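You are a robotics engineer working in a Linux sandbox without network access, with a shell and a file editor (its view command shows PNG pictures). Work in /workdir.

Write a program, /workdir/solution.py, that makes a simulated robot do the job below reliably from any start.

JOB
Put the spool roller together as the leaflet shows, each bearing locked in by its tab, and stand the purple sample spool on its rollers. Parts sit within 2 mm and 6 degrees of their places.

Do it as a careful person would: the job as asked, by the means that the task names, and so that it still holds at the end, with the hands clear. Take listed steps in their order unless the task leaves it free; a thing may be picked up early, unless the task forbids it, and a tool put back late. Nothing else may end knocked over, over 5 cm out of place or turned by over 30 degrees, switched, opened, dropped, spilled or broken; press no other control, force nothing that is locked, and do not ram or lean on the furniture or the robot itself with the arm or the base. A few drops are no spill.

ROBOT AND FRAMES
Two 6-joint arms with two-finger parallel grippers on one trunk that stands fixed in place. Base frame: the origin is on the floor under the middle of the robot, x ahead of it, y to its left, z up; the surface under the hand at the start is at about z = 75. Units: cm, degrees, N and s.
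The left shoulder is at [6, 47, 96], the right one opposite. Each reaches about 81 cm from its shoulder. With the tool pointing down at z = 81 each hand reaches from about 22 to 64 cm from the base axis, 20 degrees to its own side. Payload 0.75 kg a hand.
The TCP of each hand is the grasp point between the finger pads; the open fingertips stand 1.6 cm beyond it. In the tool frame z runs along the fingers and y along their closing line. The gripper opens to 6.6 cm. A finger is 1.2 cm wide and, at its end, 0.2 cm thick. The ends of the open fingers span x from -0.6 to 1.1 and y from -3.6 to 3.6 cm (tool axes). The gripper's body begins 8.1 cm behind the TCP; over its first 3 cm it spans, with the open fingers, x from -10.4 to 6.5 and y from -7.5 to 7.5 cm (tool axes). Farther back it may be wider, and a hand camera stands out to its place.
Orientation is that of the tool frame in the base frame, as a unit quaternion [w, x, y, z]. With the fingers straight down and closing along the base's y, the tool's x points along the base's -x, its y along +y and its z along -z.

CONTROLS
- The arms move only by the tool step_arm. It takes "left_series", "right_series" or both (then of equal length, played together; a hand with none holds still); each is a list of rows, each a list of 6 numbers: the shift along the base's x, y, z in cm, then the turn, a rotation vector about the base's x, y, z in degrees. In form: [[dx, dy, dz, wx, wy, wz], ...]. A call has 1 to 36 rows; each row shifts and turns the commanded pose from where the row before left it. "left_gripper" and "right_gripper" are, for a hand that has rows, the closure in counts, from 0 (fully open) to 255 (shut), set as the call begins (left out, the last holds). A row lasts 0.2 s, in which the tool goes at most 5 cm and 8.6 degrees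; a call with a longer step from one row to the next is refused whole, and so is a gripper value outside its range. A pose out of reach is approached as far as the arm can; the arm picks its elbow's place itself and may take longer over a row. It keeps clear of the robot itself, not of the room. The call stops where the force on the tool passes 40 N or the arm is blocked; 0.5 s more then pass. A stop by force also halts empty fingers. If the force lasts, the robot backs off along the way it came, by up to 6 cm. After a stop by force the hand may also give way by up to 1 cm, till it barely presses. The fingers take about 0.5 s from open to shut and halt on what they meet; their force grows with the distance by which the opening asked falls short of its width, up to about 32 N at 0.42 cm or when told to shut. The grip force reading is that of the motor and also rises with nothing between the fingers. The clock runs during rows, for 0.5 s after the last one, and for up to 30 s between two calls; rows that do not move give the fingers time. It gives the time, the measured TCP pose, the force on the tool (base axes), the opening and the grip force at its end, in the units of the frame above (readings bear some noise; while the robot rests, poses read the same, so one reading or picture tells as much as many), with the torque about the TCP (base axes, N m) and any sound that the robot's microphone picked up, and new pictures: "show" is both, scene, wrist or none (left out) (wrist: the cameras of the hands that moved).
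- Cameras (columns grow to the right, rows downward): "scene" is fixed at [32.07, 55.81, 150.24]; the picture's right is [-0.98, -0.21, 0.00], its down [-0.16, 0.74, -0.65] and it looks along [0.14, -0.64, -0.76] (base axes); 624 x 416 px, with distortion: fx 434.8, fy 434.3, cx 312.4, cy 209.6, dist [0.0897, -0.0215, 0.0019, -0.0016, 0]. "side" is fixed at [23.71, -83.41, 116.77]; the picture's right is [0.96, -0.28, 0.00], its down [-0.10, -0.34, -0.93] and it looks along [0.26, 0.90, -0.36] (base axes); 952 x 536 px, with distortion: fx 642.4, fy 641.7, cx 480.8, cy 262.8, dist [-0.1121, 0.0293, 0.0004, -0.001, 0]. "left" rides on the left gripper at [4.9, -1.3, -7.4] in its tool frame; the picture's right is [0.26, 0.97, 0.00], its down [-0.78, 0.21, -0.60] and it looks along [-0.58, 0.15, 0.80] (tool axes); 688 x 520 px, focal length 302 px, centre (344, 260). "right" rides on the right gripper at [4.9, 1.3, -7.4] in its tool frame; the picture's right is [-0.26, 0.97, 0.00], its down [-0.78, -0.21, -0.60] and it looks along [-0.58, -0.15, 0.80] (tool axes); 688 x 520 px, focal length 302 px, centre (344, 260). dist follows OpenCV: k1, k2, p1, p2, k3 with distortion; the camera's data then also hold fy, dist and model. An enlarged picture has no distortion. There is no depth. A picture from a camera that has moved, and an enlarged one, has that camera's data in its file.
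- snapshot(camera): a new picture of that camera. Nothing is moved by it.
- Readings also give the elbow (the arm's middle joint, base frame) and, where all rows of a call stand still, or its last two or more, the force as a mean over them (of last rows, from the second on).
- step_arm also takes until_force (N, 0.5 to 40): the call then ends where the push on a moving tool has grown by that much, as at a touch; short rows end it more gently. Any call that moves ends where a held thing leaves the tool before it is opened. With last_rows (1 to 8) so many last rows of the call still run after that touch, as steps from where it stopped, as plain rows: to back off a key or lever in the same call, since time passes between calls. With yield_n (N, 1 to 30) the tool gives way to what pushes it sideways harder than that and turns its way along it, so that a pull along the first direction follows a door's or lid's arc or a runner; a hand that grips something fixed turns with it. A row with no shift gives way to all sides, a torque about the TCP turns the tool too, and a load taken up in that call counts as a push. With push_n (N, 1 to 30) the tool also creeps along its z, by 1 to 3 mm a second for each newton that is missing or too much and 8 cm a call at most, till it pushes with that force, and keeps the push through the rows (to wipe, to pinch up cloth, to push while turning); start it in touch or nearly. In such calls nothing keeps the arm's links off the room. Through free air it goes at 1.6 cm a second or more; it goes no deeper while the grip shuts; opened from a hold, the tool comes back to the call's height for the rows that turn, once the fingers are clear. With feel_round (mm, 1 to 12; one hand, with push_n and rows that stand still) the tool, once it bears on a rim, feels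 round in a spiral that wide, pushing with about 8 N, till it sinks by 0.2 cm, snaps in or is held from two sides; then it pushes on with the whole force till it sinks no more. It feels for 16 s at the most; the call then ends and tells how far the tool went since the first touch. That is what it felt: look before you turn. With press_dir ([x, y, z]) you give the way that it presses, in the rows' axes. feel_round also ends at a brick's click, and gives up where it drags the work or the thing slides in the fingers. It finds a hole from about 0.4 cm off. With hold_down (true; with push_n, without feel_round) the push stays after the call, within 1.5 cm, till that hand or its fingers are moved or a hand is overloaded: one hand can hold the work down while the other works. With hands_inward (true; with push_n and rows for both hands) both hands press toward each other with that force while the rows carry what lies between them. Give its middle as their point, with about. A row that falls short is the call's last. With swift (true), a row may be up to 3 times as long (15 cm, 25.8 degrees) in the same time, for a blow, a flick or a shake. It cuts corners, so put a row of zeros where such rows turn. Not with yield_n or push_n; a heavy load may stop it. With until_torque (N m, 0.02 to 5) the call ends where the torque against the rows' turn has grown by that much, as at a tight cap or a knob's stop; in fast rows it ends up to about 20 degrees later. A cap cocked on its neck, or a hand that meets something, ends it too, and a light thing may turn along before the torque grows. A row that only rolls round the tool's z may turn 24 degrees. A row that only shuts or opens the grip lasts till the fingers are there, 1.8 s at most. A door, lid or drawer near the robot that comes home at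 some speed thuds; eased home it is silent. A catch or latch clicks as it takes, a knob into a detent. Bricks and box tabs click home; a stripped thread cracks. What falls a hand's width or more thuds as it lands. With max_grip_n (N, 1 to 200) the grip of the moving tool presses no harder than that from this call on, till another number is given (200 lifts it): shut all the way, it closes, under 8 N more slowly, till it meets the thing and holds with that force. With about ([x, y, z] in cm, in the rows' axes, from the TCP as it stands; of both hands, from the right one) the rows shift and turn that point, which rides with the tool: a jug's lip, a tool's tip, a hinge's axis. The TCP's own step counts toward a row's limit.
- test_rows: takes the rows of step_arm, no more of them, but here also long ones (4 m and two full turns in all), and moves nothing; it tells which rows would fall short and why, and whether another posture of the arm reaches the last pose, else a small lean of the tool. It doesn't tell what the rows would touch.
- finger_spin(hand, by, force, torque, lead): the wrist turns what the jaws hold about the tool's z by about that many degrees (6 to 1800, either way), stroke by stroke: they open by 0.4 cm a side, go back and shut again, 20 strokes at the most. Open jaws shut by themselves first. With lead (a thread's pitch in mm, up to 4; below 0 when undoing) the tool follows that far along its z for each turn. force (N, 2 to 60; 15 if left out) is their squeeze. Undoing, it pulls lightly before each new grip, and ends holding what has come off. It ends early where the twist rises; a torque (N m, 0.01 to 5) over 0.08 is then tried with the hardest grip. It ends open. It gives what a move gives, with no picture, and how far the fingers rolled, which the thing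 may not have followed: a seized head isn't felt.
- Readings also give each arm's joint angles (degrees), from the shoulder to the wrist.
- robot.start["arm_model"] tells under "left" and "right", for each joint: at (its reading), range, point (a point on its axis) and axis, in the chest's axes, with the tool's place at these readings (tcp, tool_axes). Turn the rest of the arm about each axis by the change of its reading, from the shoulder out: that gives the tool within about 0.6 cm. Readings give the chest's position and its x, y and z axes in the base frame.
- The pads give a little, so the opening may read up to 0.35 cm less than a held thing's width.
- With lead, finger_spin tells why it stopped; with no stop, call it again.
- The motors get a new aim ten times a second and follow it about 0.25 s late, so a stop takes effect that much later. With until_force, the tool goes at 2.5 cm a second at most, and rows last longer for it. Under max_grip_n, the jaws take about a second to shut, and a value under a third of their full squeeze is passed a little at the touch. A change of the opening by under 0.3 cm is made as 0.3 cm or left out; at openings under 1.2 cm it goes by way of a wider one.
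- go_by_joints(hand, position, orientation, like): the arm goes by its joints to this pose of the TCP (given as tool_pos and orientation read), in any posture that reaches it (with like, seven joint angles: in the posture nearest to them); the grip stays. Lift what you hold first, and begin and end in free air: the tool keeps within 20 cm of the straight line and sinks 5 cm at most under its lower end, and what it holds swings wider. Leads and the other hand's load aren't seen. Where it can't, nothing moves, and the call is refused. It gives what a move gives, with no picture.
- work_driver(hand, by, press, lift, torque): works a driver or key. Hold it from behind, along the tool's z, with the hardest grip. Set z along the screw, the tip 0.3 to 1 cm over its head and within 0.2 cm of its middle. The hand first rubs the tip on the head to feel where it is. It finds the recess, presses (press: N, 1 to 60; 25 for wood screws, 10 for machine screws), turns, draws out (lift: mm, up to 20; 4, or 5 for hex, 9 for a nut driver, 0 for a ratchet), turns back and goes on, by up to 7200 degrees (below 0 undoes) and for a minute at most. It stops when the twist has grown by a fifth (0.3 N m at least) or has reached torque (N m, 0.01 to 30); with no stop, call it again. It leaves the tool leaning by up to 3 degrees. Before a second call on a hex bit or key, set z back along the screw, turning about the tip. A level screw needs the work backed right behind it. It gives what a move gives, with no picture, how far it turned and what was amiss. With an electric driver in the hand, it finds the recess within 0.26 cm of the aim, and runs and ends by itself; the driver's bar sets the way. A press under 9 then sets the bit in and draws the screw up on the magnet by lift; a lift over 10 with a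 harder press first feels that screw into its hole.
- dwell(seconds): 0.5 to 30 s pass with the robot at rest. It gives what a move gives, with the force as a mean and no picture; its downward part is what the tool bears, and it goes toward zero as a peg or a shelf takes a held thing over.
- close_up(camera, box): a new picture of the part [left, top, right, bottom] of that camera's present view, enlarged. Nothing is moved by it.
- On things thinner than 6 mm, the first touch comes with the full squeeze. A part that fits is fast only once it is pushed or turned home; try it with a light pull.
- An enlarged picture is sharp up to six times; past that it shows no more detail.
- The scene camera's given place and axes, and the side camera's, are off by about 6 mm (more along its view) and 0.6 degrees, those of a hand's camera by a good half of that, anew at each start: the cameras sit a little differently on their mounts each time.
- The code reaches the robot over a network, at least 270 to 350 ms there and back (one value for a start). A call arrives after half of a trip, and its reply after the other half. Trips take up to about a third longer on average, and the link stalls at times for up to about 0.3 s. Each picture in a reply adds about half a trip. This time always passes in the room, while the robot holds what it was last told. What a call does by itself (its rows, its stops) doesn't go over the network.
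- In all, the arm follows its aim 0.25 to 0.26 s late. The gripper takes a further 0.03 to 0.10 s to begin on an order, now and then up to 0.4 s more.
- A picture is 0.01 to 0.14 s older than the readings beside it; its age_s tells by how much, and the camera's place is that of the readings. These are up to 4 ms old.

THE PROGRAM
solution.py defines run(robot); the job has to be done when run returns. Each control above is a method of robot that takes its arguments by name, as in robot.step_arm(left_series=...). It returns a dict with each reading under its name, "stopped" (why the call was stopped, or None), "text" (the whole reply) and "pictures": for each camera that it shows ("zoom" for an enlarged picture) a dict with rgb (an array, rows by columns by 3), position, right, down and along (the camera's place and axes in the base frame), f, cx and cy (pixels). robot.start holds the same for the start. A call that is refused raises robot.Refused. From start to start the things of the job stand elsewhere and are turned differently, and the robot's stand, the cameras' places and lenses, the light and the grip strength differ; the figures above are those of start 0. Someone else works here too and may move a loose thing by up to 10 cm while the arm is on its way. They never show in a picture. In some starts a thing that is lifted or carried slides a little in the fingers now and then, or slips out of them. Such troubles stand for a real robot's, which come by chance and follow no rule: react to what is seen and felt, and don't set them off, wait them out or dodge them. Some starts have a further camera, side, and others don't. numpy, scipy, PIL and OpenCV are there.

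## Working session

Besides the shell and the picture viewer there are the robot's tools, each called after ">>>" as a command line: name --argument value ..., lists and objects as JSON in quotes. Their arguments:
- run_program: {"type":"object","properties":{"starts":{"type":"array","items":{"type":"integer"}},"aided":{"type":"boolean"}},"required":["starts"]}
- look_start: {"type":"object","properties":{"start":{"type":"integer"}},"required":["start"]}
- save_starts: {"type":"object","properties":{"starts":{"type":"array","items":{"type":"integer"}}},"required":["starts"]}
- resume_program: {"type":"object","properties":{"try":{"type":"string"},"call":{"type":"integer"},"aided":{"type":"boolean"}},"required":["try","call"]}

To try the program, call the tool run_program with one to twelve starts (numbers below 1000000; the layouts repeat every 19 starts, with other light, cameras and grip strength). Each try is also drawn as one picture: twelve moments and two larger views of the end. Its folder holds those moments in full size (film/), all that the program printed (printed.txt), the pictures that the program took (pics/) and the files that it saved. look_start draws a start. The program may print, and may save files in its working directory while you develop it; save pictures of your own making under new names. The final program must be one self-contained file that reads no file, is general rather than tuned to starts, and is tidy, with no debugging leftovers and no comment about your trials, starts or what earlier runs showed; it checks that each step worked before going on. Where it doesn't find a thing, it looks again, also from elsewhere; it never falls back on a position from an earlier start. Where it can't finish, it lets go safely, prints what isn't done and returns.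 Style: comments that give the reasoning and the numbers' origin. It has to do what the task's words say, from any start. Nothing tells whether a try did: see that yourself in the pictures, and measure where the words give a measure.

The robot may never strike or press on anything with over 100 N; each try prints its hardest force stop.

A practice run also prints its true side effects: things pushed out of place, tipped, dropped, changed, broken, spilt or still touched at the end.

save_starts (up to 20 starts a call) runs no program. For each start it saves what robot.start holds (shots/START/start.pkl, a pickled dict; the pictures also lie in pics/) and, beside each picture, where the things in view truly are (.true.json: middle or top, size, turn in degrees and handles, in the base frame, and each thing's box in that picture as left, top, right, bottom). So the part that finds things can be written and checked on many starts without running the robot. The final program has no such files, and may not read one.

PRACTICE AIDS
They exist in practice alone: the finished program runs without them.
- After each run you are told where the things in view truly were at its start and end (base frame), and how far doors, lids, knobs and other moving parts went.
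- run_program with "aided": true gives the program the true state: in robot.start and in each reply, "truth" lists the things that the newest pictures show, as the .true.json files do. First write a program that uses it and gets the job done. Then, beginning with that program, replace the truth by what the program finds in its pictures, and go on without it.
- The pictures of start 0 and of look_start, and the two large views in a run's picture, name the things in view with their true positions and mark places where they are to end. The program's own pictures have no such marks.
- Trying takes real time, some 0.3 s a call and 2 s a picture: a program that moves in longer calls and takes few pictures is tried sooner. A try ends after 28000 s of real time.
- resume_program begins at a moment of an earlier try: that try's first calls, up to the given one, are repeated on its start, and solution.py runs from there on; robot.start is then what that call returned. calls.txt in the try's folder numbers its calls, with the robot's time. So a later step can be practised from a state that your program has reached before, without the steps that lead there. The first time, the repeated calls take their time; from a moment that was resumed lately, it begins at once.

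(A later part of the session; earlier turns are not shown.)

```bash
cd /workdir/dev; cat src/80_plan.py src/85_hands.py
```

```text
HOVER = 7.0
BARRED = 100.0


def strain(arm, T):
    """How awkward a tool pose is: by its lean, the camera's slant and the room that the joints have left."""
    lean = angle(T[:3, 2], -UP)
    room = min(arm.room(T), arm.room(shifted(T, 4 * UP)), 4 * (62 - lean)) if lean < 67 else -99
    if room < 0:
        return BARRED * (1 - room / 8)
    slant = angle(T[:3, :3] @ ((PAD_X, 0, 2) - arm.mount[:3, 3]), -UP)
    return (lean / 30) ** 2 + max(0, slant - 50) / 15 + 0.3 * max(0, 10 - room) - 0.02 * arm.side * T[1, 3] + 1


def crowding(arm, T, gap, others):
    """A cost for how near the hand comes to other things at T, and where it hovers behind that."""
    cost, back = 0.0, back_off(T, HOVER)
    for bodies, least, wanted in ((arm.fingers(T, gap), 0.04, 0.35), (arm.bulk(T), 0.3, 1.3),
                                  (arm.fingers(back, OPEN) + arm.bulk(back), 0.3, 1.0)):
        room = clearance(bodies, others, wanted)
        if room < least:
            return BARRED * (1 + (least - room) / (least + 0.12))
        cost += 3 * ((wanted - room) / (wanted - least)) ** 2
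    return cost


def best_stance(arm, kind, poses, grasp, others, limit=BARRED):
    """The cheapest way under limit to have a grasp on a part at one of the poses: (cost, index, turn)."""
    found = [(strain(arm, T @ turn @ grasp.pose), i, turn) for i, T in enumerate(poses) for turn in TURNS[kind]
             if T[2, :3] @ turn[:3, :3] @ grasp.pose[:3, 2] < -0.45]
    best = (limit, None, None)
    for cost, i, turn in sorted(found, key=lambda f: f[0]):
        if cost >= best[0]:
            break
        cost += crowding(arm, poses[i] @ turn @ grasp.pose, grasp.gap, others)
        if cost < best[0]:
            best = (cost, i, turn)
    return best


Plan = collections.namedtuple('Plan', 'cost arm thing grasp')


def takes(bench, things, arms=None):
    """All ways to take one of the things, the cheapest first."""
    found = []
    for thing, arm in itertools.product(things, arms or bench.arms):
        others = bench.bodies(thing)
        for grasp in GRASPS[thing.kind]:
            cost, _, turn = best_stance(arm, thing.kind, [thing.T], grasp, others)
            if turn is not None:
                T = thing.T @ turn @ grasp.pose
                # What has been tried on this thing before, and so did not serve, comes last.
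                cost += 3 * sum(norm(apart(T, tried)[3:]) < 10 for tried in thing.tried)
                cost += grasp.cost + 0.003 * np.abs(arm.joints_for(T) - arm.q).max()
                found.append(Plan(cost, arm, thing, grasp._replace(pose=turn @ grasp.pose)))
    return sorted(found, key=lambda take: take.cost)


def best_plan(bench, options, goals):
    """The cheapest of these ways to take a thing with which it can be put at one of the goals, or None."""
    best, limit = None, BARRED
    for take in options:
        if take.cost >= limit:
            break
        cost, i, _ = best_stance(take.arm, take.thing.kind, goals, take.grasp, bench.bodies(take.thing), limit - take.cost)
        if i is not None:
            limit = take.cost + cost
            best = take._replace(cost=limit)
    return best


def free_spots(bench, thing):
    """Poses in which the thing could lie clear of all else: on the trays, or on the bench between them."""
    middle = (bench.trays[0][:3, 3] + bench.trays[1][:3, 3]) / 2
    places = [carry(tray, (x, y, 0)) for y in (3.1, 15) for x in (0, -3, 3, -6, 6) for tray in bench.trays[::-1]]
    places += [np.r_[middle[:2] + (x, y), TABLE] for x in (-2, -5, 2, 6, 10) for y in (-8.8, 8.8, 0, -3, 3)]
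    others, front = bench.bodies(thing), bench.front()
    # A tab would topple off its blade or its head.
    rests = 1 if thing.kind is TAB else None
    return [T for place in places for T in thing.kind.poses(place, 30, rests) if carry(T, thing.shape.skin)[:, 0].min() > front
            and clearance([(thing.shape, shifted(T, 0.45 * UP))], others, 0.4) >= 0.4]


def relay_plan(bench, things, goals):
    """Where no grasp suits both ends: a way to put a thing down so that one does, as (plan, spot)."""
    found = []
    for thing in things:
        options, now = takes(bench, [thing])[:12], thing.T
        for spot in free_spots(bench, thing) if options else []:
            first = best_plan(bench, options, [spot])
            thing.T = spot
            second = first and best_plan(bench, takes(bench, [thing]), goals)
            thing.T = now
            if second:
                found.append((first._replace(cost=first.cost + second.cost), spot))
            if len(found) >= 5:
                break
        if found:
            return min(found, key=lambda f: f[0].cost)
    return None, None


class Place:
    """Where a part belongs, in the base's axes; its anchors are the places of the parts that hold it."""

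    def __init__(self, kind, T, anchors):
        self.kind, self.T, self.anchors, self.thing = kind, T, anchors, None

    @property
    def out(self):
        """How far out from the middle of its frame a bearing sits."""
        return CRADLE_Y + (inv(self.T) @ self.thing.seat)[1, 3]

    @property
    def home(self):
        return self.kind is not BEARING or self.out < BEARING_Y + 0.06


CRADLE_Y, BEARING_Y, RAILS_Y, TAB_Y, TAB_Z = 1.45, 0.2, 1.19, 0.75, 2.8


def leaflet(base):
    """The places of all parts, in the leaflet's order and in the groups that are built together."""
    frames = [Place(FRAME, flip @ pose(at=(0, SLOT_Y, SLOT_FLOOR)), [base]) for flip in FLIPS]
    rollers = [Place(ROLLER, pose(at=(x, 0, SLOT_FLOOR + SEAT_Z)), frames) for x in (-SEAT_X, SEAT_X)]
    bearings = [[Place(BEARING, frame.T @ pose(at=(m * x, CRADLE_Y, SEAT_Z)), [frame]) for frame, m in zip(frames, (1, -1))]
                for x in (-SEAT_X, SEAT_X)]
    tabs = [Place(TAB, frame.T @ pose(at=(x, TAB_Y, TAB_Z)), [frame]) for frame in frames for x in (-SEAT_X, SEAT_X)]
    guide = Place(GUIDE, pose(at=(HOLE_X, 0, SLOT_FLOOR)), [base])
    spool = Place(SPOOL, pose(at=(0, 0, SLOT_FLOOR + SEAT_Z + math.sqrt((6.47 + 0.9) ** 2 - SEAT_X ** 2))), frames + rollers)
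    return [frames, rollers, *bearings, tabs, [guide], [spool]]


class Hands(Bench):
    """Taking a part, carrying it and letting it go."""

    def loose(self, kind):
        return [thing for thing in self.all(kind) if thing.seat is None]

    def fetch(self, kind, goals):
        """Take a loose part of this kind so that it can be put at one of the goals; gives the arm."""
        for _ in range(6):
            if not self.loose(kind):
                self.survey()
            things = self.loose(kind)
            # One that lies where a part is to go would be in the way of the others.
            things = [thing for thing in things if any(norm(thing.centre - carry(T, kind.shape.centre))
                                                       < 2 * kind.shape.radius for T in goals)] or things
            plan, spot = best_plan(self, takes(self, things), goals), None
            if plan is None:
                plan, spot = relay_plan(self, things, goals)
            if plan is None:
                self.find_again(things[0])
                raise Failed(f'no grasp suits the {kind.name}')
            plan = self.approach(plan, goals if spot is None else [spot])
            if plan:
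                self.take(plan)
                if spot is None:
                    return plan.arm
                self.put_down(plan.arm, [spot])
        raise Failed(f'the {kind.name} does not come to lie handily')

    def approach(self, plan, goals):
        """Hover over the thing and look; gives the plan that suits what is seen there, or None."""
        arm, thing = plan.arm, plan.thing
        for _ in range(3):
            self.travel(arm, self.vantage(arm, back_off(thing.T @ plan.grasp.pose, HOVER), thing.shape, thing.T, 0.75, thing))
            if not self.look_round(arm, thing):
                before = thing.centre
                self.find_again(thing)
                if norm(thing.centre - before) > 0.6:
                    return None
            plan = best_plan(self, takes(self, [thing], [arm]), goals)
            if plan is None or norm(apart(thing.T @ plan.grasp.pose, arm.tool)[3:]) < 25:
                break
        return plan

    def take(self, plan):
        _, arm, thing, grasp = plan
        T = thing.T @ grasp.pose
        thing.tried.append(T)
        if norm(arm.tool[:3, 3] - back_off(T, HOVER)[:3, 3]) > 2:
            self.travel(arm, back_off(T, HOVER))
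        arm.grip(grasp.gap)
        arm.move(back_off(T, 2.2), speed=1.5)
        picture = arm.picture(thing.centre, thing.shape.radius + 0.8)
        if picture.coloured(thing.kind, thing.T, self.blockers(arm, picture, thing), 1.0) < (0.1 if thing.kind.painted else 0.5):
            raise Failed(f'the {thing.kind.name} is no longer there')
        for back in (1.0, 0):
            arm.move(back_off(T, back), speed=0.5, rest=1)
            arm.settle(back_off(T, back))
        if norm(carry(arm.tool, PAD) - carry(T, PAD)) > 0.35:
            raise Failed(f'the fingers do not get round the {thing.kind.name}')
        arm.grip(0)
        if abs(arm.gap + 0.08 - grasp.width) > 0.25:
            arm.grip(grasp.gap)
            raise Failed(f'the fingers shut to the wrong width for the {thing.kind.name}')
        # The pads centre and square the part; what is off along them stays.
        x, _, z, _, turn, _ = apart(inv(T) @ arm.tool, np.eye(4))
        arm.take_up(thing, grasp, inv(grasp.pose @ pose((0, turn, 0), (x, 0, z))))
        arm.move(shifted(arm.tool, 2.5 * UP), speed=0.6, learn=0.6)

    def see_hold(self, arm):
        """Measure how the part sits in the fingers; gives False if it has slid."""
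        kind, shape = arm.held.kind, arm.held.shape
        picture = arm.picture(carry(arm.tool @ arm.hold, shape.centre), shape.radius + 0.8)
        T0, pads = arm.tool @ arm.hold, arm.tool @ pose(at=PAD)
        cov = spread([0.2, 0.04, 0.2, 2, 6, 2], T0, pads)
        others = arm.fingers() + self.bodies()
        fit = picture.best_fit(kind, [T0], cov, others)
        if not picture.shows(kind, fit[0], fit[2] + 0.04, others, 0):
            slid = [pads @ pose((0, turn, 0), (x, 0, z)) @ inv(pads) @ T0 for turn in (0, -9, 9, -18, 18, -30, 30)
                    for x, z in ((0, 0), (-0.4, 0), (0.4, 0), (0, 0.5))]
            other = picture.best_fit(kind, slid, cov, others)
            if picture.merit(kind, other, others) > picture.merit(kind, fit, others) + 0.1:
                fit = other
        T, info, share = fit
        if share < 0.6:
            raise Failed(f'the {arm.held.kind.name} does not show between the fingers')
        fused, misfit = fuse(T0, spread([0.08, 0.04, 0.08, 2, 3, 2], T0, pads), T, info)
        arm.hold = inv(arm.tool) @ (fused if misfit < 4 else T)
        step = apart(arm.tool @ arm.hold, T0)
        return norm(step[:3]) < 0.5 and norm(step[3:]) < 8

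    def bring(self, arm, goals, height):
        """Carry the held part to that height over the handiest of the goals; gives its index."""
        for _ in range(3):
            _, i, turn = best_stance(arm, arm.held.kind, goals, arm.grasp._replace(pose=inv(arm.hold)), self.bodies(), 2 * BARRED)
            if i is None:
                raise Failed(f'the {arm.held.kind.name} sits badly in the fingers')
            arm.hold = arm.hold @ inv(turn)
            self.travel(arm, shifted(goals[i], height * UP) @ inv(arm.hold))
            if self.see_hold(arm):
                return i
        raise Failed(f'the {arm.held.kind.name} keeps sliding')

    def let_go(self, arm):
        """Ease off, open as far as there is room, and draw back: the hand strays by up to 4 mm as it starts."""
        thing, arm.sag = arm.held, arm.empty_sag.copy()
        arm.press(np.zeros(3))
        T, others = arm.tool, self.bodies()
        gaps = [arm.grasp.gap + more for more in (0, 0.6, 1.2) if arm.grasp.gap + more <= OPEN]
        arm.grip(max(gaps, key=lambda gap: 0.1 * gap + min(0.3, clearance(arm.fingers(T, gap), others))))
        arm.put_off()
        if thing.kind is BEARING:
            # Straight up, so that a finger that brushes it does not draw it off its cradle.
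            arm.move(shifted(T, 2 * UP), speed=0.5, rest=0)
        arm.move(back_off(T, HOVER), speed=1.2)
        arm.grip(OPEN)

    def lower(self, arm, T):
        """Set the held part down, with the tool at T."""
        thing = arm.held
        arm.move(shifted(T, 0.7 * UP), speed=1)
        arm.settle(shifted(T, 0.7 * UP))
        arm.glide(shifted(T, -0.25 * UP))
        self.let_go(arm)
        if not self.look(arm, thing, 1.2):
            self.find_again(thing)

    def put_down(self, arm, spots):
        self.lower(arm, spots[self.bring(arm, spots, 2.5)] @ inv(arm.hold))

    def put_aside(self, arm):
        """Lay the held part at a free spot: in a way in which it rests, or else just as it hangs."""
        spots = free_spots(self, arm.held)
        try:
            return self.put_down(arm, spots)
        except Failed:
            if not arm.held:
                raise
        others = self.bodies()
        for spot, R in itertools.product(spots, [arm.tool[:3, :3]] + [rot(yaw * UP) @ DOWN for yaw in range(0, 360, 45)]):
            low = min(carry(U, shape.skin)[:, 2].min() for shape, U in arm.fingers(pose(R)) + arm.load(pose(R)))
            middle, floor = carry(spot, arm.held.shape.centre), carry(spot, arm.held.shape.skin)[:, 2].min()
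            T = pose(R, np.r_[(middle - carry(pose(R) @ arm.hold, arm.held.shape.centre))[:2], floor - low])
            if arm.room(T) > 0 and clearance(arm.body(shifted(T, 0.5 * UP), arm.grasp.gap), others, 0.4) >= 0.4:
                self.travel(arm, shifted(T, 2.5 * UP))
                return self.lower(arm, T)
        raise Failed(f'there is no room to lay the {arm.held.kind.name} down')
```

```bash
cd /workdir/dev; cat src/90_job.py
```

```text
RIMS = {FRAME: 0.9, ROLLER: 2.9, BEARING: 0.5, TAB: 2.2, GUIDE: 0.9, SPOOL: 0.44}
DITHER = [(0, 0)] * 3 + [*polygon(0, 0.07, 4), (0, 0), *polygon(0, 0.12, 6), (0, 0), *polygon(0, 0.18, 6)]
PUSH_WAY = rot((-48, 0, 0)) @ -UP
STAND_BY = (0, 4.5, 2.8)
PUSHES = [grasp_pose(np.array([0, 0.45, -0.11]), m * np.cross(X, PUSH_WAY), PUSH_WAY, 0) for m in (1, -1)]


class Pusher:
    """One hand's shut fingertips before a bearing. Places are where the bearing's middle would be if it touched them."""

    def __init__(self, arm, axis):
        self.arm, self.axis, self.trim = arm, axis, np.zeros(3)
        self.stance = min(PUSHES, key=lambda P: strain(arm, axis @ P))

    def tool(self, *at):
        return self.axis @ pose(at=at) @ self.stance

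    @property
    def tip(self):
        return (inv(self.axis) @ self.arm.tool @ inv(self.stance))[:3, 3]


def push(pushers, step, height, force):
    """Move both tips in by step, and press with force besides; gives their mean distance from the frames' middles."""
    play({p.arm: p.arm.pressing(p.tool(*(p.trim + (0, p.tip[1] - step, height))), -force * p.axis[:3, 1]) for p in pushers})
    for p in pushers:
        p.trim -= (p.tip - height * UP) * (0.6, 0, 0.5)
    return np.mean([p.tip[1] for p in pushers])


class Job(Hands):
    """Building the spool roller."""

    def __init__(self, robot):
        super().__init__(robot)
        self.foot = Place(BASE, np.eye(4), [])
        self.groups = leaflet(self.foot)

    @property
    def base(self):
        return self.foot.thing

    def built(self):
        return [thing for thing in self.things if thing.seat is not None]

    def set_base(self, T):
        for thing in self.built():
            thing.T = T @ thing.seat

    def place_base(self):
        if self.missing([BASE]):
            self.survey()
        base, = self.all(BASE)
        (x, y), (u, v) = (tray[:2, 3] for tray in self.trays)
        middle = (max(min(x, u) - 3.4, 34), (y + v) / 2 - np.clip((y + v) / 2, -1.5, 1.5), TABLE)
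        goals = [pose((0, 0, turn), middle) for turn in ((0, 180) if middle[0] < 42 else (0,))]

        def handy():
            return any(norm(step[:3]) < 3 and abs(step[5]) < 15 for step in (apart(goal, base.T) for goal in goals))

        if self.holder() or not handy():
            self.put_down(self.holder() or self.fetch(BASE, goals), goals)
        if not handy():
            raise Failed('the base does not stand where both arms can work at it')
        self.foot.thing, base.seat = base, np.eye(4)

    def holder(self):
        return next((arm for arm in self.arms if arm.held), None)

    def facing(self, thing):
        """The arm on a built-in part's side of the base, which can look into the housings there."""
        return self.left if thing.centre[1] > self.base.centre[1] else self.right

    def see_assembly(self, arm, anchors, reach=1.2, turns=(0, -4, 4)):
        """Find what is built so far, and then the anchors alone; gives the picture, or None."""
        built = self.built()
        whole = joined(FRAME if len(built) > 1 else BASE, [(t.shape, t.seat) for t in built])
        part = joined(anchors[0].kind, [(place.thing.shape, place.thing.seat) for place in anchors])
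        picture = arm.picture(carry(self.base.T, part.shape.centre), part.shape.radius + reach)
        guesses = [about(self.base.centre, (0, 0, turn)) @ level(self.base.T, TABLE) for turn in turns]
        T, _, share = picture.match(whole, guesses, reach, self.blockers(arm, picture, *built), 2)
        if share < 0.6:
            return None
        self.set_base(T)
        T, info, share = picture.best_fit(part, [T], spread([0.2, 0.2, 0.2, 2, 2, 2]),
                                          self.blockers(arm, picture, *(place.thing for place in anchors)))
        if share < 0.6:
            return None
        self.set_base(fuse(level(T, TABLE), spread([1, 1, 0.08, 1, 1, 5]), T, info)[0])
        return picture

    def locate(self, arm, anchors):
        """See the assembly from where the arm is, or from beside that if the load is in the way."""
        here, things = arm.tool, [place.thing for place in anchors]
        T = self.vantage(arm, here, Group([(t.shape, t.seat) for t in things]), self.base.T, 0.4, *things)
        if norm(T[:3, 3] - here[:3, 3]) > 1:
            arm.move(T, rest=3)
        picture = self.see_assembly(arm, anchors)
        if picture:
            return picture
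        for turn, arm in itertools.product((10, 170, 80, -70), sorted(self.arms, key=lambda arm: bool(arm.held))):
            if self.view(arm, self.base.centre, arm.sight(self.base.centre, turn, 20), 36):
                if self.see_assembly(arm, [self.foot], 12, range(0, 360, 8)):
                    raise Failed('the base has been moved')
        raise Failed('the base is not to be found')

    def tool_for(self, arm, place, *by, motion=np.eye(4)):
        """The tool's pose that has the held part so far from its place, in the place's axes."""
        return self.base.T @ place.T @ pose(at=by) @ motion @ inv(arm.hold)

    def offset(self, arm, place):
        return (inv(self.base.T @ place.T) @ arm.tool @ arm.hold)[:3, 3]

    def aim_anew(self, arm, place):
        arm.move(self.tool_for(arm, place, 0, 0, RIMS[place.kind] + 1.5), speed=1)
        if not self.see_hold(arm):
            raise Failed(f'the {place.kind.name} has slid')
        self.locate(arm, place.anchors)

    def lean_on(self, arm, place, T, force):
        """Go to the tool pose T, and push on from there with a force in the place's axes."""
        play({arm: arm.pressing(T, (self.base.T @ place.T)[:3, :3] @ force, 5)})

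    def peck(self, arm, place):
        """Lower the part on its place till it sinks past the rim."""
        rim, trim, doubt = RIMS[place.kind], np.zeros(2), 0
        for dither in DITHER:
            if doubt >= 4:
                self.aim_anew(arm, place)
                doubt = 0
            x, y = dither - trim
            arm.move(self.tool_for(arm, place, x, y, rim + 0.8), speed=1, rest=1)
            arm.glide(self.tool_for(arm, place, x, y, rim + 0.1))
            miss = self.offset(arm, place)[:2] - dither
            trim += 0.6 * miss
            if norm(miss) > 0.15:
                continue
            arm.glide(self.tool_for(arm, place, x, y, rim - 0.55))
            if self.offset(arm, place)[2] > rim - 0.28:
                arm.press(-5 * UP)
            sunk = rim - self.offset(arm, place)[2]
            if sunk > 0.28:
                return self.seat(arm, place)
            # A part that has sunk with one end only may have turned in the fingers.
            doubt += 4 if sunk > 0.15 else 1
        raise Failed(f'the {place.kind.name} does not go in')

    def tilt_in(self, arm, place):
        """One flange goes in first and is laid against its frame; that leaves room for the other."""
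        side = arm.side * np.sign(self.base.T[1, 1])

        def tool(up, tilt, y):
            return self.tool_for(arm, place, 0, y * side, up, motion=about((0, -3 * side, 0), (tilt * side, 0, 0)))

        arm.move(tool(3.3, 9, 0.15))
        arm.settle(tool(3.3, 9, 0.15), carry(arm.hold, (0, -3 * side, -1.3)))
        for step in ((2.3, 9, 0.15), (2.3, 9, -0.15), (2.1, 0, -0.15), (1.0, 0, -0.05)):
            arm.glide(tool(*step))
        if self.offset(arm, place)[2] > 1.4:
            raise Failed('the roller does not go in')
        self.seat(arm, place)

    def cradle(self, arm, place):
        """The bearing comes down outside the rails, and goes in between them once the cradle has centred it."""
        tips = np.vstack([finger_sections(side)[0] for side in (-1, 1)])
        inmost = CRADLE_Y + carry(inv(arm.hold), tips)[:, 1].min()
        y = np.clip(RAILS_Y + 0.2 - inmost, 0.03, 0.15)
        arm.move(self.tool_for(arm, place, 0, y + 0.5, 2.2), rest=1)
        arm.move(self.tool_for(arm, place, 0, y + 0.4, 0.6), speed=0.8)
        arm.settle(self.tool_for(arm, place, 0, y + 0.4, 0.6))
        arm.glide(self.tool_for(arm, place, 0, y + 0.2, 0.05))
        self.lean_on(arm, place, self.tool_for(arm, place, 0, y, 0), -0.7 * UP)
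        for _ in range(3):
            x, out, z = self.offset(arm, place) - y * Y
            if abs(out) < 0.08 and z < 0.15:
                break
            self.lean_on(arm, place, self.tool_for(arm, place, -0.5 * x, y - 0.7 * out, 0), -1.2 * UP)
        x, out, z = self.offset(arm, place)
        if abs(x) > 0.35 or CRADLE_Y + out > 1.75 or z > 0.3:
            raise Failed('the bearing does not lie in its cradle')

    def corner_in(self, arm, place):
        """One corner of the blade dips in first and finds the frame's face and its post; then the other follows."""
        def tool(side, x, y, dip, tilt):
            return self.tool_for(arm, place, x * side, y, RIMS[TAB] - dip, motion=about((1.5 * side, 0, 0), (0, tilt * side, 0)))

        side = min((1, -1), key=lambda side: strain(arm, tool(side, 0, 0, 0, 18)))
        corner = carry(arm.hold, (1.5 * side, 0, 0))

        def reached():
            return carry(inv(self.base.T @ place.T) @ arm.tool, corner) - (1.5 * side, 0, RIMS[TAB])

        arm.move(tool(side, -0.7, 0.3, -0.6, 18), speed=1.5)
        arm.settle(tool(side, -0.7, 0.3, -0.6, 18), corner)
        arm.glide(tool(side, -0.7, 0.25, 0.55, 18), speed=0.35)
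        self.lean_on(arm, place, tool(side, -0.7, -0.03, 0.55, 18), -0.9 * Y)
        _, face, height = reached()
        if abs(face) > 0.3 or height > -0.3:
            raise Failed('the tab does not find the face of the frame')
        for x, dip, tilt, force in ((-0.15, 0.55, 18, (1, -0.7, 0)), (-0.08, 0.48, 10, (1, -0.6, 0)),
                                    (0, 0.42, 0, (0.9, -0.4, 0)), (0, 0.9, 0, (0.3, -0.1, -1))):
            self.lean_on(arm, place, tool(side, x, face, dip, tilt), np.multiply(force, (side, 1, 1)))
        if reached()[2] > -0.6:
            raise Failed('the tab does not go in')
        self.seat(arm, place)
        if abs(reached()[1] - face) > 0.4:
            raise Failed('the tab is not between its rails')

    def seat(self, arm, place):
        """Go down to the seat in steps too short to build up much force, and rock the part if it binds."""
        x, y, top = self.offset(arm, place)
        for z in np.linspace(top, -0.2, 1 + math.ceil(abs(top + 0.2) / 0.8))[1:]:
            arm.glide(self.tool_for(arm, place, x, y, z), speed=0.35)
            if self.offset(arm, place)[2] > z + 0.45:
                break
        for x, y in ((0, 0), (1, 0), (-1, 0), (0, 1), (0, -1), (0, 0)):
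            if self.offset(arm, place)[2] < 0.15:
                return
            arm.press(self.base.T[:3, :3] @ (1.5 * x, 1.5 * y, -6))
        if self.offset(arm, place)[2] > 0.25:
            raise Failed(f'the {place.kind.name} does not go down')

    def build_in(self, group):
        """Put one more part of this group at its place."""
        free, kind = [place for place in group if not place.thing], group[0].kind
        goals = [self.base.T @ place.T for place in free]
        arm = self.holder() or self.fetch(kind, goals)
        place, thing = free[self.bring(arm, goals, RIMS[kind] + 2)], arm.held
        self.locate(arm, place.anchors)
        {ROLLER: self.tilt_in, BEARING: self.cradle, TAB: self.corner_in}.get(kind, self.peck)(arm, place)
        self.let_go(arm)
        place.thing, thing.seat = thing, place.T
        self.inspect(arm, place)

    def sits(self, arm, place):
        """Whether a picture shows the part at its place, or None if it shows too little of it.

        A bearing may be anywhere along its cradle.
        """
        thing, kind, T0 = place.thing, place.kind, self.base.T @ place.T
        picture = arm.picture(thing.centre, thing.shape.radius + 1.1)
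        others = self.blockers(arm, picture, thing)
        slides, play = (np.arange(BEARING_Y, 1.9, 0.27) - CRADLE_Y, 2.0) if kind is BEARING else ([0], 0.08)
        fit = picture.best_fit(kind, [T0 @ pose(at=y * Y) for y in slides], spread([0.05, 0.1, 0.05, 2, 2, 2], T0), others)
        T, misfit = fuse(T0, spread([0.08, play, 0.08, 2, 2, 2], T0), *fit[:2])
        if misfit > 4 or not picture.shows(kind, fit[0], fit[2], others, 0.3):
            return None if picture.in_view(kind.shape, fit[0], others) < 0.36 else False
        if kind is BEARING:
            thing.seat = place.T @ pose(at=Y * carry(inv(T0), T[:3, 3]))
            self.set_base(self.base.T)
        return True

    def inspect(self, arm, place):
        """Check that a part sits at its place, from other sides too if need be; else note where it is."""
        thing, doubts = place.thing, 0
        for turn in (None, -40, 10, -80):
            if turn is None:
                view, hiding = View(arm.tool @ arm.mount), arm.fingers() + self.bodies(thing)
                if norm(view.camera[:3, 3] - thing.centre) > 30 or view.in_view(thing.shape, thing.T, hiding) < 0.25:
                    continue
            else:
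                arm = self.facing(thing)
                if not self.view(arm, thing.centre, arm.sight(thing.centre, turn, 38), 14 + 2 * thing.shape.radius):
                    continue
            self.locate(arm, place.anchors)
            verdict = self.sits(arm, place)
            if verdict:
                return
            doubts += verdict is False
        if doubts:
            place.thing, thing.seat = None, None
            if not self.look(arm, thing, 1.5):
                self.find_again(thing)
            raise Failed(f'the {thing.kind.name} does not sit right')

    def stand_by(self, pushers):
        """Bring each hand before the bearing on its side; the nearer one first, as it is in the other's way."""
        for p in sorted(pushers, key=lambda p: norm((p.arm.tool[:3, 3] - self.base.centre)[:2])):
            self.travel(p.arm, p.tool(*STAND_BY), alone=False)

    def push_home(self, pair):
        """Push two facing bearings in with both hands at once, so that the base stays where it is."""
        pair, pushers = sorted(pair, key=lambda place: -place.thing.centre[1]), []
        self.stand_by([Pusher(arm, self.axis(place)) for arm, place in zip(self.arms, pair)])
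        for arm, place in zip(self.arms, pair):
            self.inspect(arm, place)
            pushers.append(Pusher(arm, self.axis(place)))
        self.stand_by(pushers)
        for p, place in zip(pushers, pair):
            p.arm.move(p.tool(0, place.out + 1.6, 0.8), gap=0, rest=3)
            p.arm.move(p.tool(0, place.out + 0.55, 0), speed=1)
            p.arm.settle(p.tool(0, place.out + 0.55, 0))
        # A bearing is short for its width and cants like a drawer; it comes free when the push lets up.
        for height, force in ((0, 1), (0.12, 2), (-0.06, 3.5), (0.06, 5)):
            least, idle = math.inf, 0
            while idle < 2:
                out = push(pushers, 0.3 if 1.2 < least < math.inf else 0.14, height, force if idle else 0.3)
                least, idle = min(least, out), idle + 1 if out > least - 0.04 else 0
            push(pushers, -0.3, height, 0)
            if least < BEARING_Y - 0.03:
                break
        for p in pushers:
            p.arm.glide(p.tool(0, max(1.5, p.tip[1] + 0.5), 0.3), speed=0.5)
            p.arm.move(p.tool(*STAND_BY))
            p.arm.grip(OPEN)
        # The push squeezes the frames too, which may shift the other pair.
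        for place in itertools.chain(*self.groups):
            if place.kind is BEARING and place.thing:
                self.inspect(self.facing(place.thing), place)
        if not all(place.home for place in pair):
            raise Failed('a bearing does not go home')

    def axis(self, place):
        return self.base.T @ place.T @ pose(at=-CRADLE_Y * Y)

    def get_ready(self):
        for arm in self.arms:
            arm.take_aim()
        for arm in self.arms:
            self.park(arm)
        self.calibrate()
        self.survey()

    def next_step(self):
        """The first thing in the leaflet's order that is not done, as a function, or None."""
        if not self.trays:
            return self.get_ready
        if not self.base:
            return self.place_base
        for group in self.groups:
            if not all(place.thing for place in group):
                return functools.partial(self.build_in, group)
            if not all(place.home for place in group):
                return functools.partial(self.push_home, group)
        return None

    def recover(self, failures):
        """Draw back from where a step failed, and see to a part that is lost or won't go in."""
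        for arm in self.arms:
            thing, T = arm.held, arm.tool
            if thing and arm.gap < arm.grasp.width / 2:
                arm.put_off()
                thing.T = thing.kind.settled(thing.T, self.floor(thing.centre, thing.kind))
                arm.move(shifted(T, 3 * UP), speed=1)
                self.find_again(thing)
            elif T[2, 3] < TABLE + 9 or clearance(arm.body(T, arm.gap), self.bodies()) < 1:
                arm.move(shifted(T, 3 * UP) if thing else back_off(T, 4), speed=1)
        if self.holder() and failures % 3 == 0:
            self.put_aside(self.holder())

    def work(self):
        """Do step after step; one that fails is taken up again from what is seen then."""
        in_a_row = 0
        for _ in range(30):
            try:
                if in_a_row:
                    self.recover(in_a_row)
                while step := self.next_step():
                    step()
                    in_a_row = 0
                return
            except Exception as trouble:
                print('Trying again:', trouble)
                in_a_row += 1
                if in_a_row > 9:
                    return

    def leave(self):
        """Lay down what a hand still holds, and take both hands out of the way."""
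        for _ in range(3):
            try:
                if self.next_step():
                    self.recover(0)
                for arm in sorted(self.arms, key=lambda arm: abs(arm.tool[1, 3])):
                    self.park(arm)
                return
            except Exception as trouble:
                print('While drawing back:', trouble)

    def undone(self):
        places = [self.foot, *itertools.chain(*self.groups)]
        return collections.Counter(place.kind.name for place in places if not (place.thing and place.home))


def run(robot):
    job = Job(robot)
    job.work()
    job.leave()
    if job.undone():
        print('Not in place:', ', '.join(f'{count} x {name}' for name, count in job.undone().items()))
    else:
        print('The spool roller is put together, and the spool stands on its rollers.')
```

```bash
cd /workdir/dev; cat dev.py full.py quiet.py dbg.py; cat sm.py fn.sh; cat ld.py
```

```text
# ---- dev helpers
import traceback,os
class Proxy:
    def __init__(s,robot): s.r=robot; s.start=robot.start; s.Refused=robot.Refused; s.n=0; s.t=0; s.pics=0
    def __getattr__(s,k):
        f=getattr(s.r,k)
        def g(**a):
            s.n+=1; r=f(**a); s.t=r.get('t',s.t); s.pics+=k in('snapshot','close_up')
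            snd=[l for l in r.get('text','').split('\n') if any(w in l.lower() for w in ('click','sound','hear','thud','snap'))]
            if snd and k=='step_arm': print('   SOUND',s.n,snd)
            if r.get('stopped'): print('   STOPPED',s.n,r['stopped'])
            return r
        return g
KINDS={k.name:k for k in PARTS}
NP=[0]; LAST={}; JOB=[]
def keep(name,pic,items=(),others=(),raw=False):
    NP[0]+=1; n=f'p{NP[0]:03d}_{name}'
    cv2.imwrite(n+'.jpg',draw(pic,items,others),[1,85])
    if raw: cv2.imwrite(n+'.png',pic.rgb[:,:,::-1]); pickle.dump(dict(f=pic.f,cx=pic.centre[0],cy=pic.centre[1],camera=pic.camera,fingers=[T for _,T in pic.fingers],T=[T for _,T in items]),open(n+'.pkl','wb'))
    return n
def places(b): return [b.foot]+[p for g in b.groups for p in g]
def checkpoint(b,name=''):
    ix=lambda t: b.things.index(t) if t in b.things else None
    pickle.dump(dict(n=b.robot.n,arms=[dict(errors=a.errors,aim=a.aim,sag=a.sag,esag=a.empty_sag,drawn=a.drawn_mount,held=ix(a.held),hold=a.hold,grasp=a.grasp and tuple(a.grasp),q=a.q,gap=a.gap) for a in b.arms],
        things=[(t.kind.name,t.T,t.seat) for t in b.things],trays=b.trays,places=[ix(p.thing) for p in places(b)]),open(f'cp_{b.robot.n}.pkl','wb'))
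    print('== CP',b.robot.n,name,'t %.0f cpu %.0f pics %d'%(b.robot.t,time.process_time(),b.robot.pics))
def restore(cls,robot,path):
    d=pickle.load(open(path,'rb')); robot.n=d['n']
    pics={a:dict(right=(1,0,0),down=(0,1,0),along=(0,0,1),position=(0,0,0)) for a in('left','right')}
    st=dict(robot.start,pictures=pics)
    for a,s in zip(('left','right'),d['arms']):
        for k,v in (('_orientation',(0,0,1,0)),('_tool_pos',(35,0,100)),('_finger_gap',s.get('gap',OPEN)),('_contact_force',(0,0,0))): st.setdefault(a+k,v)
    robot.start=st; b=cls(robot)
    b.things=[Thing(KINDS[k],T) for k,T,c in d['things']]; b.trays=d['trays']
    b.walls.append((CLUTTER, pose(at=(max(tray[0, 3] for tray in b.trays), 0, 0))))
    for t,x in zip(b.things,d['things']): t.seat=x[2]
    for p,i in zip(places(b),d.get('places',[])):
        if i is not None:
            p.thing=b.things[i]
    for a,s in zip(b.arms,d['arms']):
        a.drawn_mount=s['drawn']; a.set_errors(s['errors']); a.aim=s['aim']; a.sag=s['sag']; a.empty_sag=s.get('esag',s['sag']); a.hold=s['hold']; a.held=None if s['held'] is None else b.things[s['held']]; a.q=s['q']
        a.grasp=s.get('grasp') and Grasp(*s['grasp'])
    return b
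def wrap(cls,name,after=None,before=None):
    f=getattr(cls,name)
    def g(self,*a,**k):
        if before: before(self,*a,**k)
        try: r=f(self,*a,**k)
        except Failed:
            if after and name in('see_hold','inspect'): after(self,'FAIL',*a,**k)
            raise
        if after: after(self,r,*a,**k)
        return r
    setattr(cls,name,g)
def _bf(pic,r,kind,starts,cov,others):
    if len(starts)==28: LAST['alt']=(round(r[2],2),round(pic.merit(kind,r,others),2)); return
    LAST['alt']=''; LAST.update(prev=LAST.get('share',0),pic=pic,kind=kind,shape=kind.shape,T=r[0],share=r[2],others=others,start=starts[-1])
wrap(Picture,'best_fit',_bf)
def last(name,raw=False):
    L=LAST; return 'sp %.2f sh %.2f vw %.2f col %.2f '%(L['pic'].spill(L['kind'],L['T'],L['others']),L['share'],L['pic'].in_view(L['shape'],L['T'],L['others']),L['pic'].coloured(L['kind'],L['T'],L['others']))+keep(name,L['pic'],[(L['shape'],L['T'])],L['others'],raw)
lean=lambda T: round(angle(T[:3,2],-UP))
wrap(Bench,'recognise',lambda b,r,arm,kind,*a: print('  recognise',arm.name,kind.name,'YES' if r else 'no',carry(LAST['T'],kind.shape.centre),last('rec_'+kind.name+('_y' if r else '_n'))))
wrap(Bench,'scan',lambda b,r,arm,target,*a: print('  scan',arm.name,target,'t %.0f cpu %.0f'%(b.robot.t,time.process_time()),[k.name for k in b.missing()]))
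wrap(Calibration,'solve',lambda c,r: print('  cal',c.views[-1][0].name,c.views[-1][2],'mis %.1f max %.1f'%(r[-1],r.max())))
wrap(Bench,'view',lambda b,r,arm,target,way,d: r or print('  no view',arm.name,target,way,d))
wrap(Bench,'look',lambda b,r,arm,thing,reach,picture=None: (picture is None) and print('  look',thing.kind.name,r,thing.centre,apart(thing.T,LAST['was']),last('look_'+thing.kind.name)),lambda b,arm,thing,*a: LAST.update(was=thing.T))
wrap(Bench,'find_again',None,lambda b,t: print('  FIND AGAIN',t.kind.name,t.centre))
wrap(Hands,'take',lambda b,r,p: print('  took gap %.2f'%p.arm.gap,'miss',apart(inv(p.arm.hold),p.grasp.pose)),lambda b,p: print(' take',b.robot.n,p.arm.name,p.thing.kind.name,'cost %.1f w %.2f gap %.2f lean'%(p.cost,p.grasp.width,p.grasp.gap),lean(p.thing.T@p.grasp.pose),p.thing.centre))
wrap(Hands,'see_hold',lambda b,r,arm: print('  hold',b.robot.n,r,apart(arm.hold,LAST['hold']),'raw',apart(inv(arm.tool)@LAST['T'],LAST['hold']),'lean',lean(arm.tool),LAST['alt'],last('hold')),lambda b,arm: LAST.update(hold=arm.hold))
wrap(Hands,'put_down',None,lambda b,arm,spots: print(' put_down',b.robot.n,arm.held.kind.name,spots[0][:3,3]))
wrap(Job,'see_assembly',lambda b,r,arm,*a: print('  assembly',b.robot.n,arm.name,bool(r),apart(b.base.T,LAST['base']),'z %.2f'%b.base.T[2,3],'whole %.2f'%LAST['prev'],last('asm')),lambda b,*a: LAST.update(base=b.base.T))
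def _full(b,arm,place): return apart(inv(b.base.T@place.T)@arm.tool@arm.hold,np.eye(4))
CUR={}
wrap(Job,'seat',None,lambda b,*a: print('  seat',b.robot.n))
for _n in ('peck','tilt_in','cradle','corner_in'): wrap(Job,_n,lambda b,*a: CUR.clear(),(lambda n: lambda b,arm,place: (CUR.update(b=b,place=place),print(' ',n,b.robot.n)))(_n))
def _after(tag): return lambda arm,*a,**k: CUR and arm.held and print('    ',tag,arm.robot.n,_full(CUR['b'],arm,CUR['place']),'F',np.round(arm.force,1))
wrap(Arm,'glide',_after('glide')); wrap(Arm,'press',_after('press')); wrap(Job,'lean_on',lambda b,r,arm,*a: _after('lean ')(arm))
wrap(Job,'recover',None,lambda b,n: (CUR.clear(),print('  recover',b.robot.n,[(round(a.gap,2),apart(inv(LAST['G'])@a.tool,np.eye(4))) for a in b.arms if a is LAST.get('taker')])))
wrap(Hands,'take',None,lambda b,p: LAST.update(G=p.thing.T@p.grasp.pose,taker=p.arm))
def _col(pic,r,kind,T,others=(),unseen=0.0):
    if unseen: print('  last look %.2f'%r,keep('lastlook',pic,[(kind.shape,T)],others))
wrap(Picture,'coloured',_col)
wrap(Job,'sits',lambda b,r,arm,place: print('  sits',b.robot.n,arm.name,place.kind.name,r,apart(inv(b.base.T@place.T)@LAST['T'],np.eye(4)),'out %.2f'%place.out if place.kind is BEARING else '',last('sits')))
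_push=push
def push(ps,step,height,force):
    r=_push(ps,step,height,force); print('     push',step,height,force,'-> %.2f'%r,*[p.tip for p in ps],*[np.round(p.arm.force,1) for p in ps]); return r
wrap(Job,'next_step',lambda b,r: checkpoint(b,r and (r.__name__ if not hasattr(r,'func') else r.func.__name__+' '+r.args[0][0].kind.name)))
def finish(b,f):
    try: f()
    except BaseException: print(traceback.format_exc())
    NF[0]=-99; b.leave(); print('undone',dict(b.undone()))
    print('END t %.0f cpu %.0f calls %d pics %d'%(b.robot.t,time.process_time(),b.robot.n,b.robot.pics),'built',len(b.built()))
NF=[0]
def _abort(b,n):
    NF[0]+=1
    if NF[0]>0 and (NF[0]>9 or n>6 or b.robot.t>2600): raise KeyboardInterrupt('dev abort')
wrap(Job,'recover',None,_abort)
_p2=print
def print(*a):
    _p2(*a)
    if a and a[0] in ('Trying again:','While drawing back:') and not isinstance(a[1],(Failed,Stopped)): _p2(traceback.format_exc())
def run(robot):
    b=Job(Proxy(robot))
    finish(b,b.work)
_log=open('log.txt','a',buffering=1)
_print=print
def print(*a): _print(*a,file=_log)
import pickle, time
np.set_printoptions(precision=2, suppress=True, linewidth=170)
def draw(pic,items,others=(),im=None,col=(0,255,0)):
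    if im is None: im=np.uint8((pic.rgb[:,:,::-1]/255.)**.75*255).copy()
    for shape,T in items:
        P,u,n=pic.outline(shape,T,others)
        for p,m in zip(u-0.5,n):
            t=np.array([m[1],-m[0]])*1.2
            cv2.line(im,tuple(np.int32((p-t)*16)),tuple(np.int32((p+t)*16)),col,1,cv2.LINE_AA,4)
    return im
import sys,re,glob
for d in sorted(sum((glob.glob('/workdir/runs/'+a+'*') for a in sys.argv[1:]),[])):
    out=[];pk=0;t0=None
    for l in open(d+'/log.txt'):
        if l.startswith('== CP'):
            w=l.split(); nm=w[4][:2] if w[3]=='build_in' else w[3][:4]
            out.append(('/%d'%pk if pk else '')+' %s@%s'%(nm,w[2])); pk=0
        elif l.startswith('Trying'): out.append(' [!'+l[14:].strip().replace('the ','')+']')
        elif l.startswith(' put_down'): out.append(' pd')
        elif 'FIND AGAIN' in l: out.append(' FA')
        elif 'STOPPED' in l: out.append(' STOP')
        elif l.startswith('END'): out.append('\n   '+l.strip())
        elif re.match(r'\S*(Error|Failed|Stopped|Refused)',l): out.append('\n   '+l.strip())
        elif l.startswith('     glide'): pk+=1
    print(d.split('/')[-1],''.join(out))
sh_ () 
{ 
    awk -v a="== CP $2 " -v b="== CP $3 " 'index($0,b)==1{exit} index($0,a)==1{f=1} f' $1/log.txt | sed 's/  */ /g; s/\[ /[/g' | cut -c1-175
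}
import sys,json,glob; sys.path.insert(0,'/workdir/dev')
exec(open('/workdir/dev/lib.py').read()); exec(open('/workdir/dev/dbg.py').read())
_src=open('/workdir/dev/dev.py').read(); exec(_src[:_src.index('def wrap')])
START=pickle.load(open('/workdir/shots/0/start.pkl','rb'))
class R: start=START; n=0; Refused=KeyError
def load(run,cp): return restore(Job,R(),f'/workdir/runs/{run}/cp_{cp}.pkl')
def pic(arm,run,n,gap=None):
    p,=glob.glob(f'/workdir/runs/{run}/pics/{n}_*.json'); raw=json.load(open(p)); raw['rgb']=cv2.imread(p[:-4]+'png')[:,:,::-1].copy()
    arm.q=arm.solve(camera_pose(raw)@inv(arm.drawn_mount))
    if gap: arm.gap=gap
    return Picture(raw,arm.tool@arm.mount,arm.fingers()+arm.load(arm.tool))
def picno(run,n):
    k=sum(1 for l in open(f'/workdir/runs/{run}/calls.txt') if l.split()[0].isdigit() and int(l.split()[0])<=n and l.split()[-1] in('close_up','snapshot'))
    return sorted((f.split('/')[-1].split('_')[0] for f in glob.glob(f'/workdir/runs/{run}/pics/*.json') if '/000_' not in f),key=int)[k-1]
```

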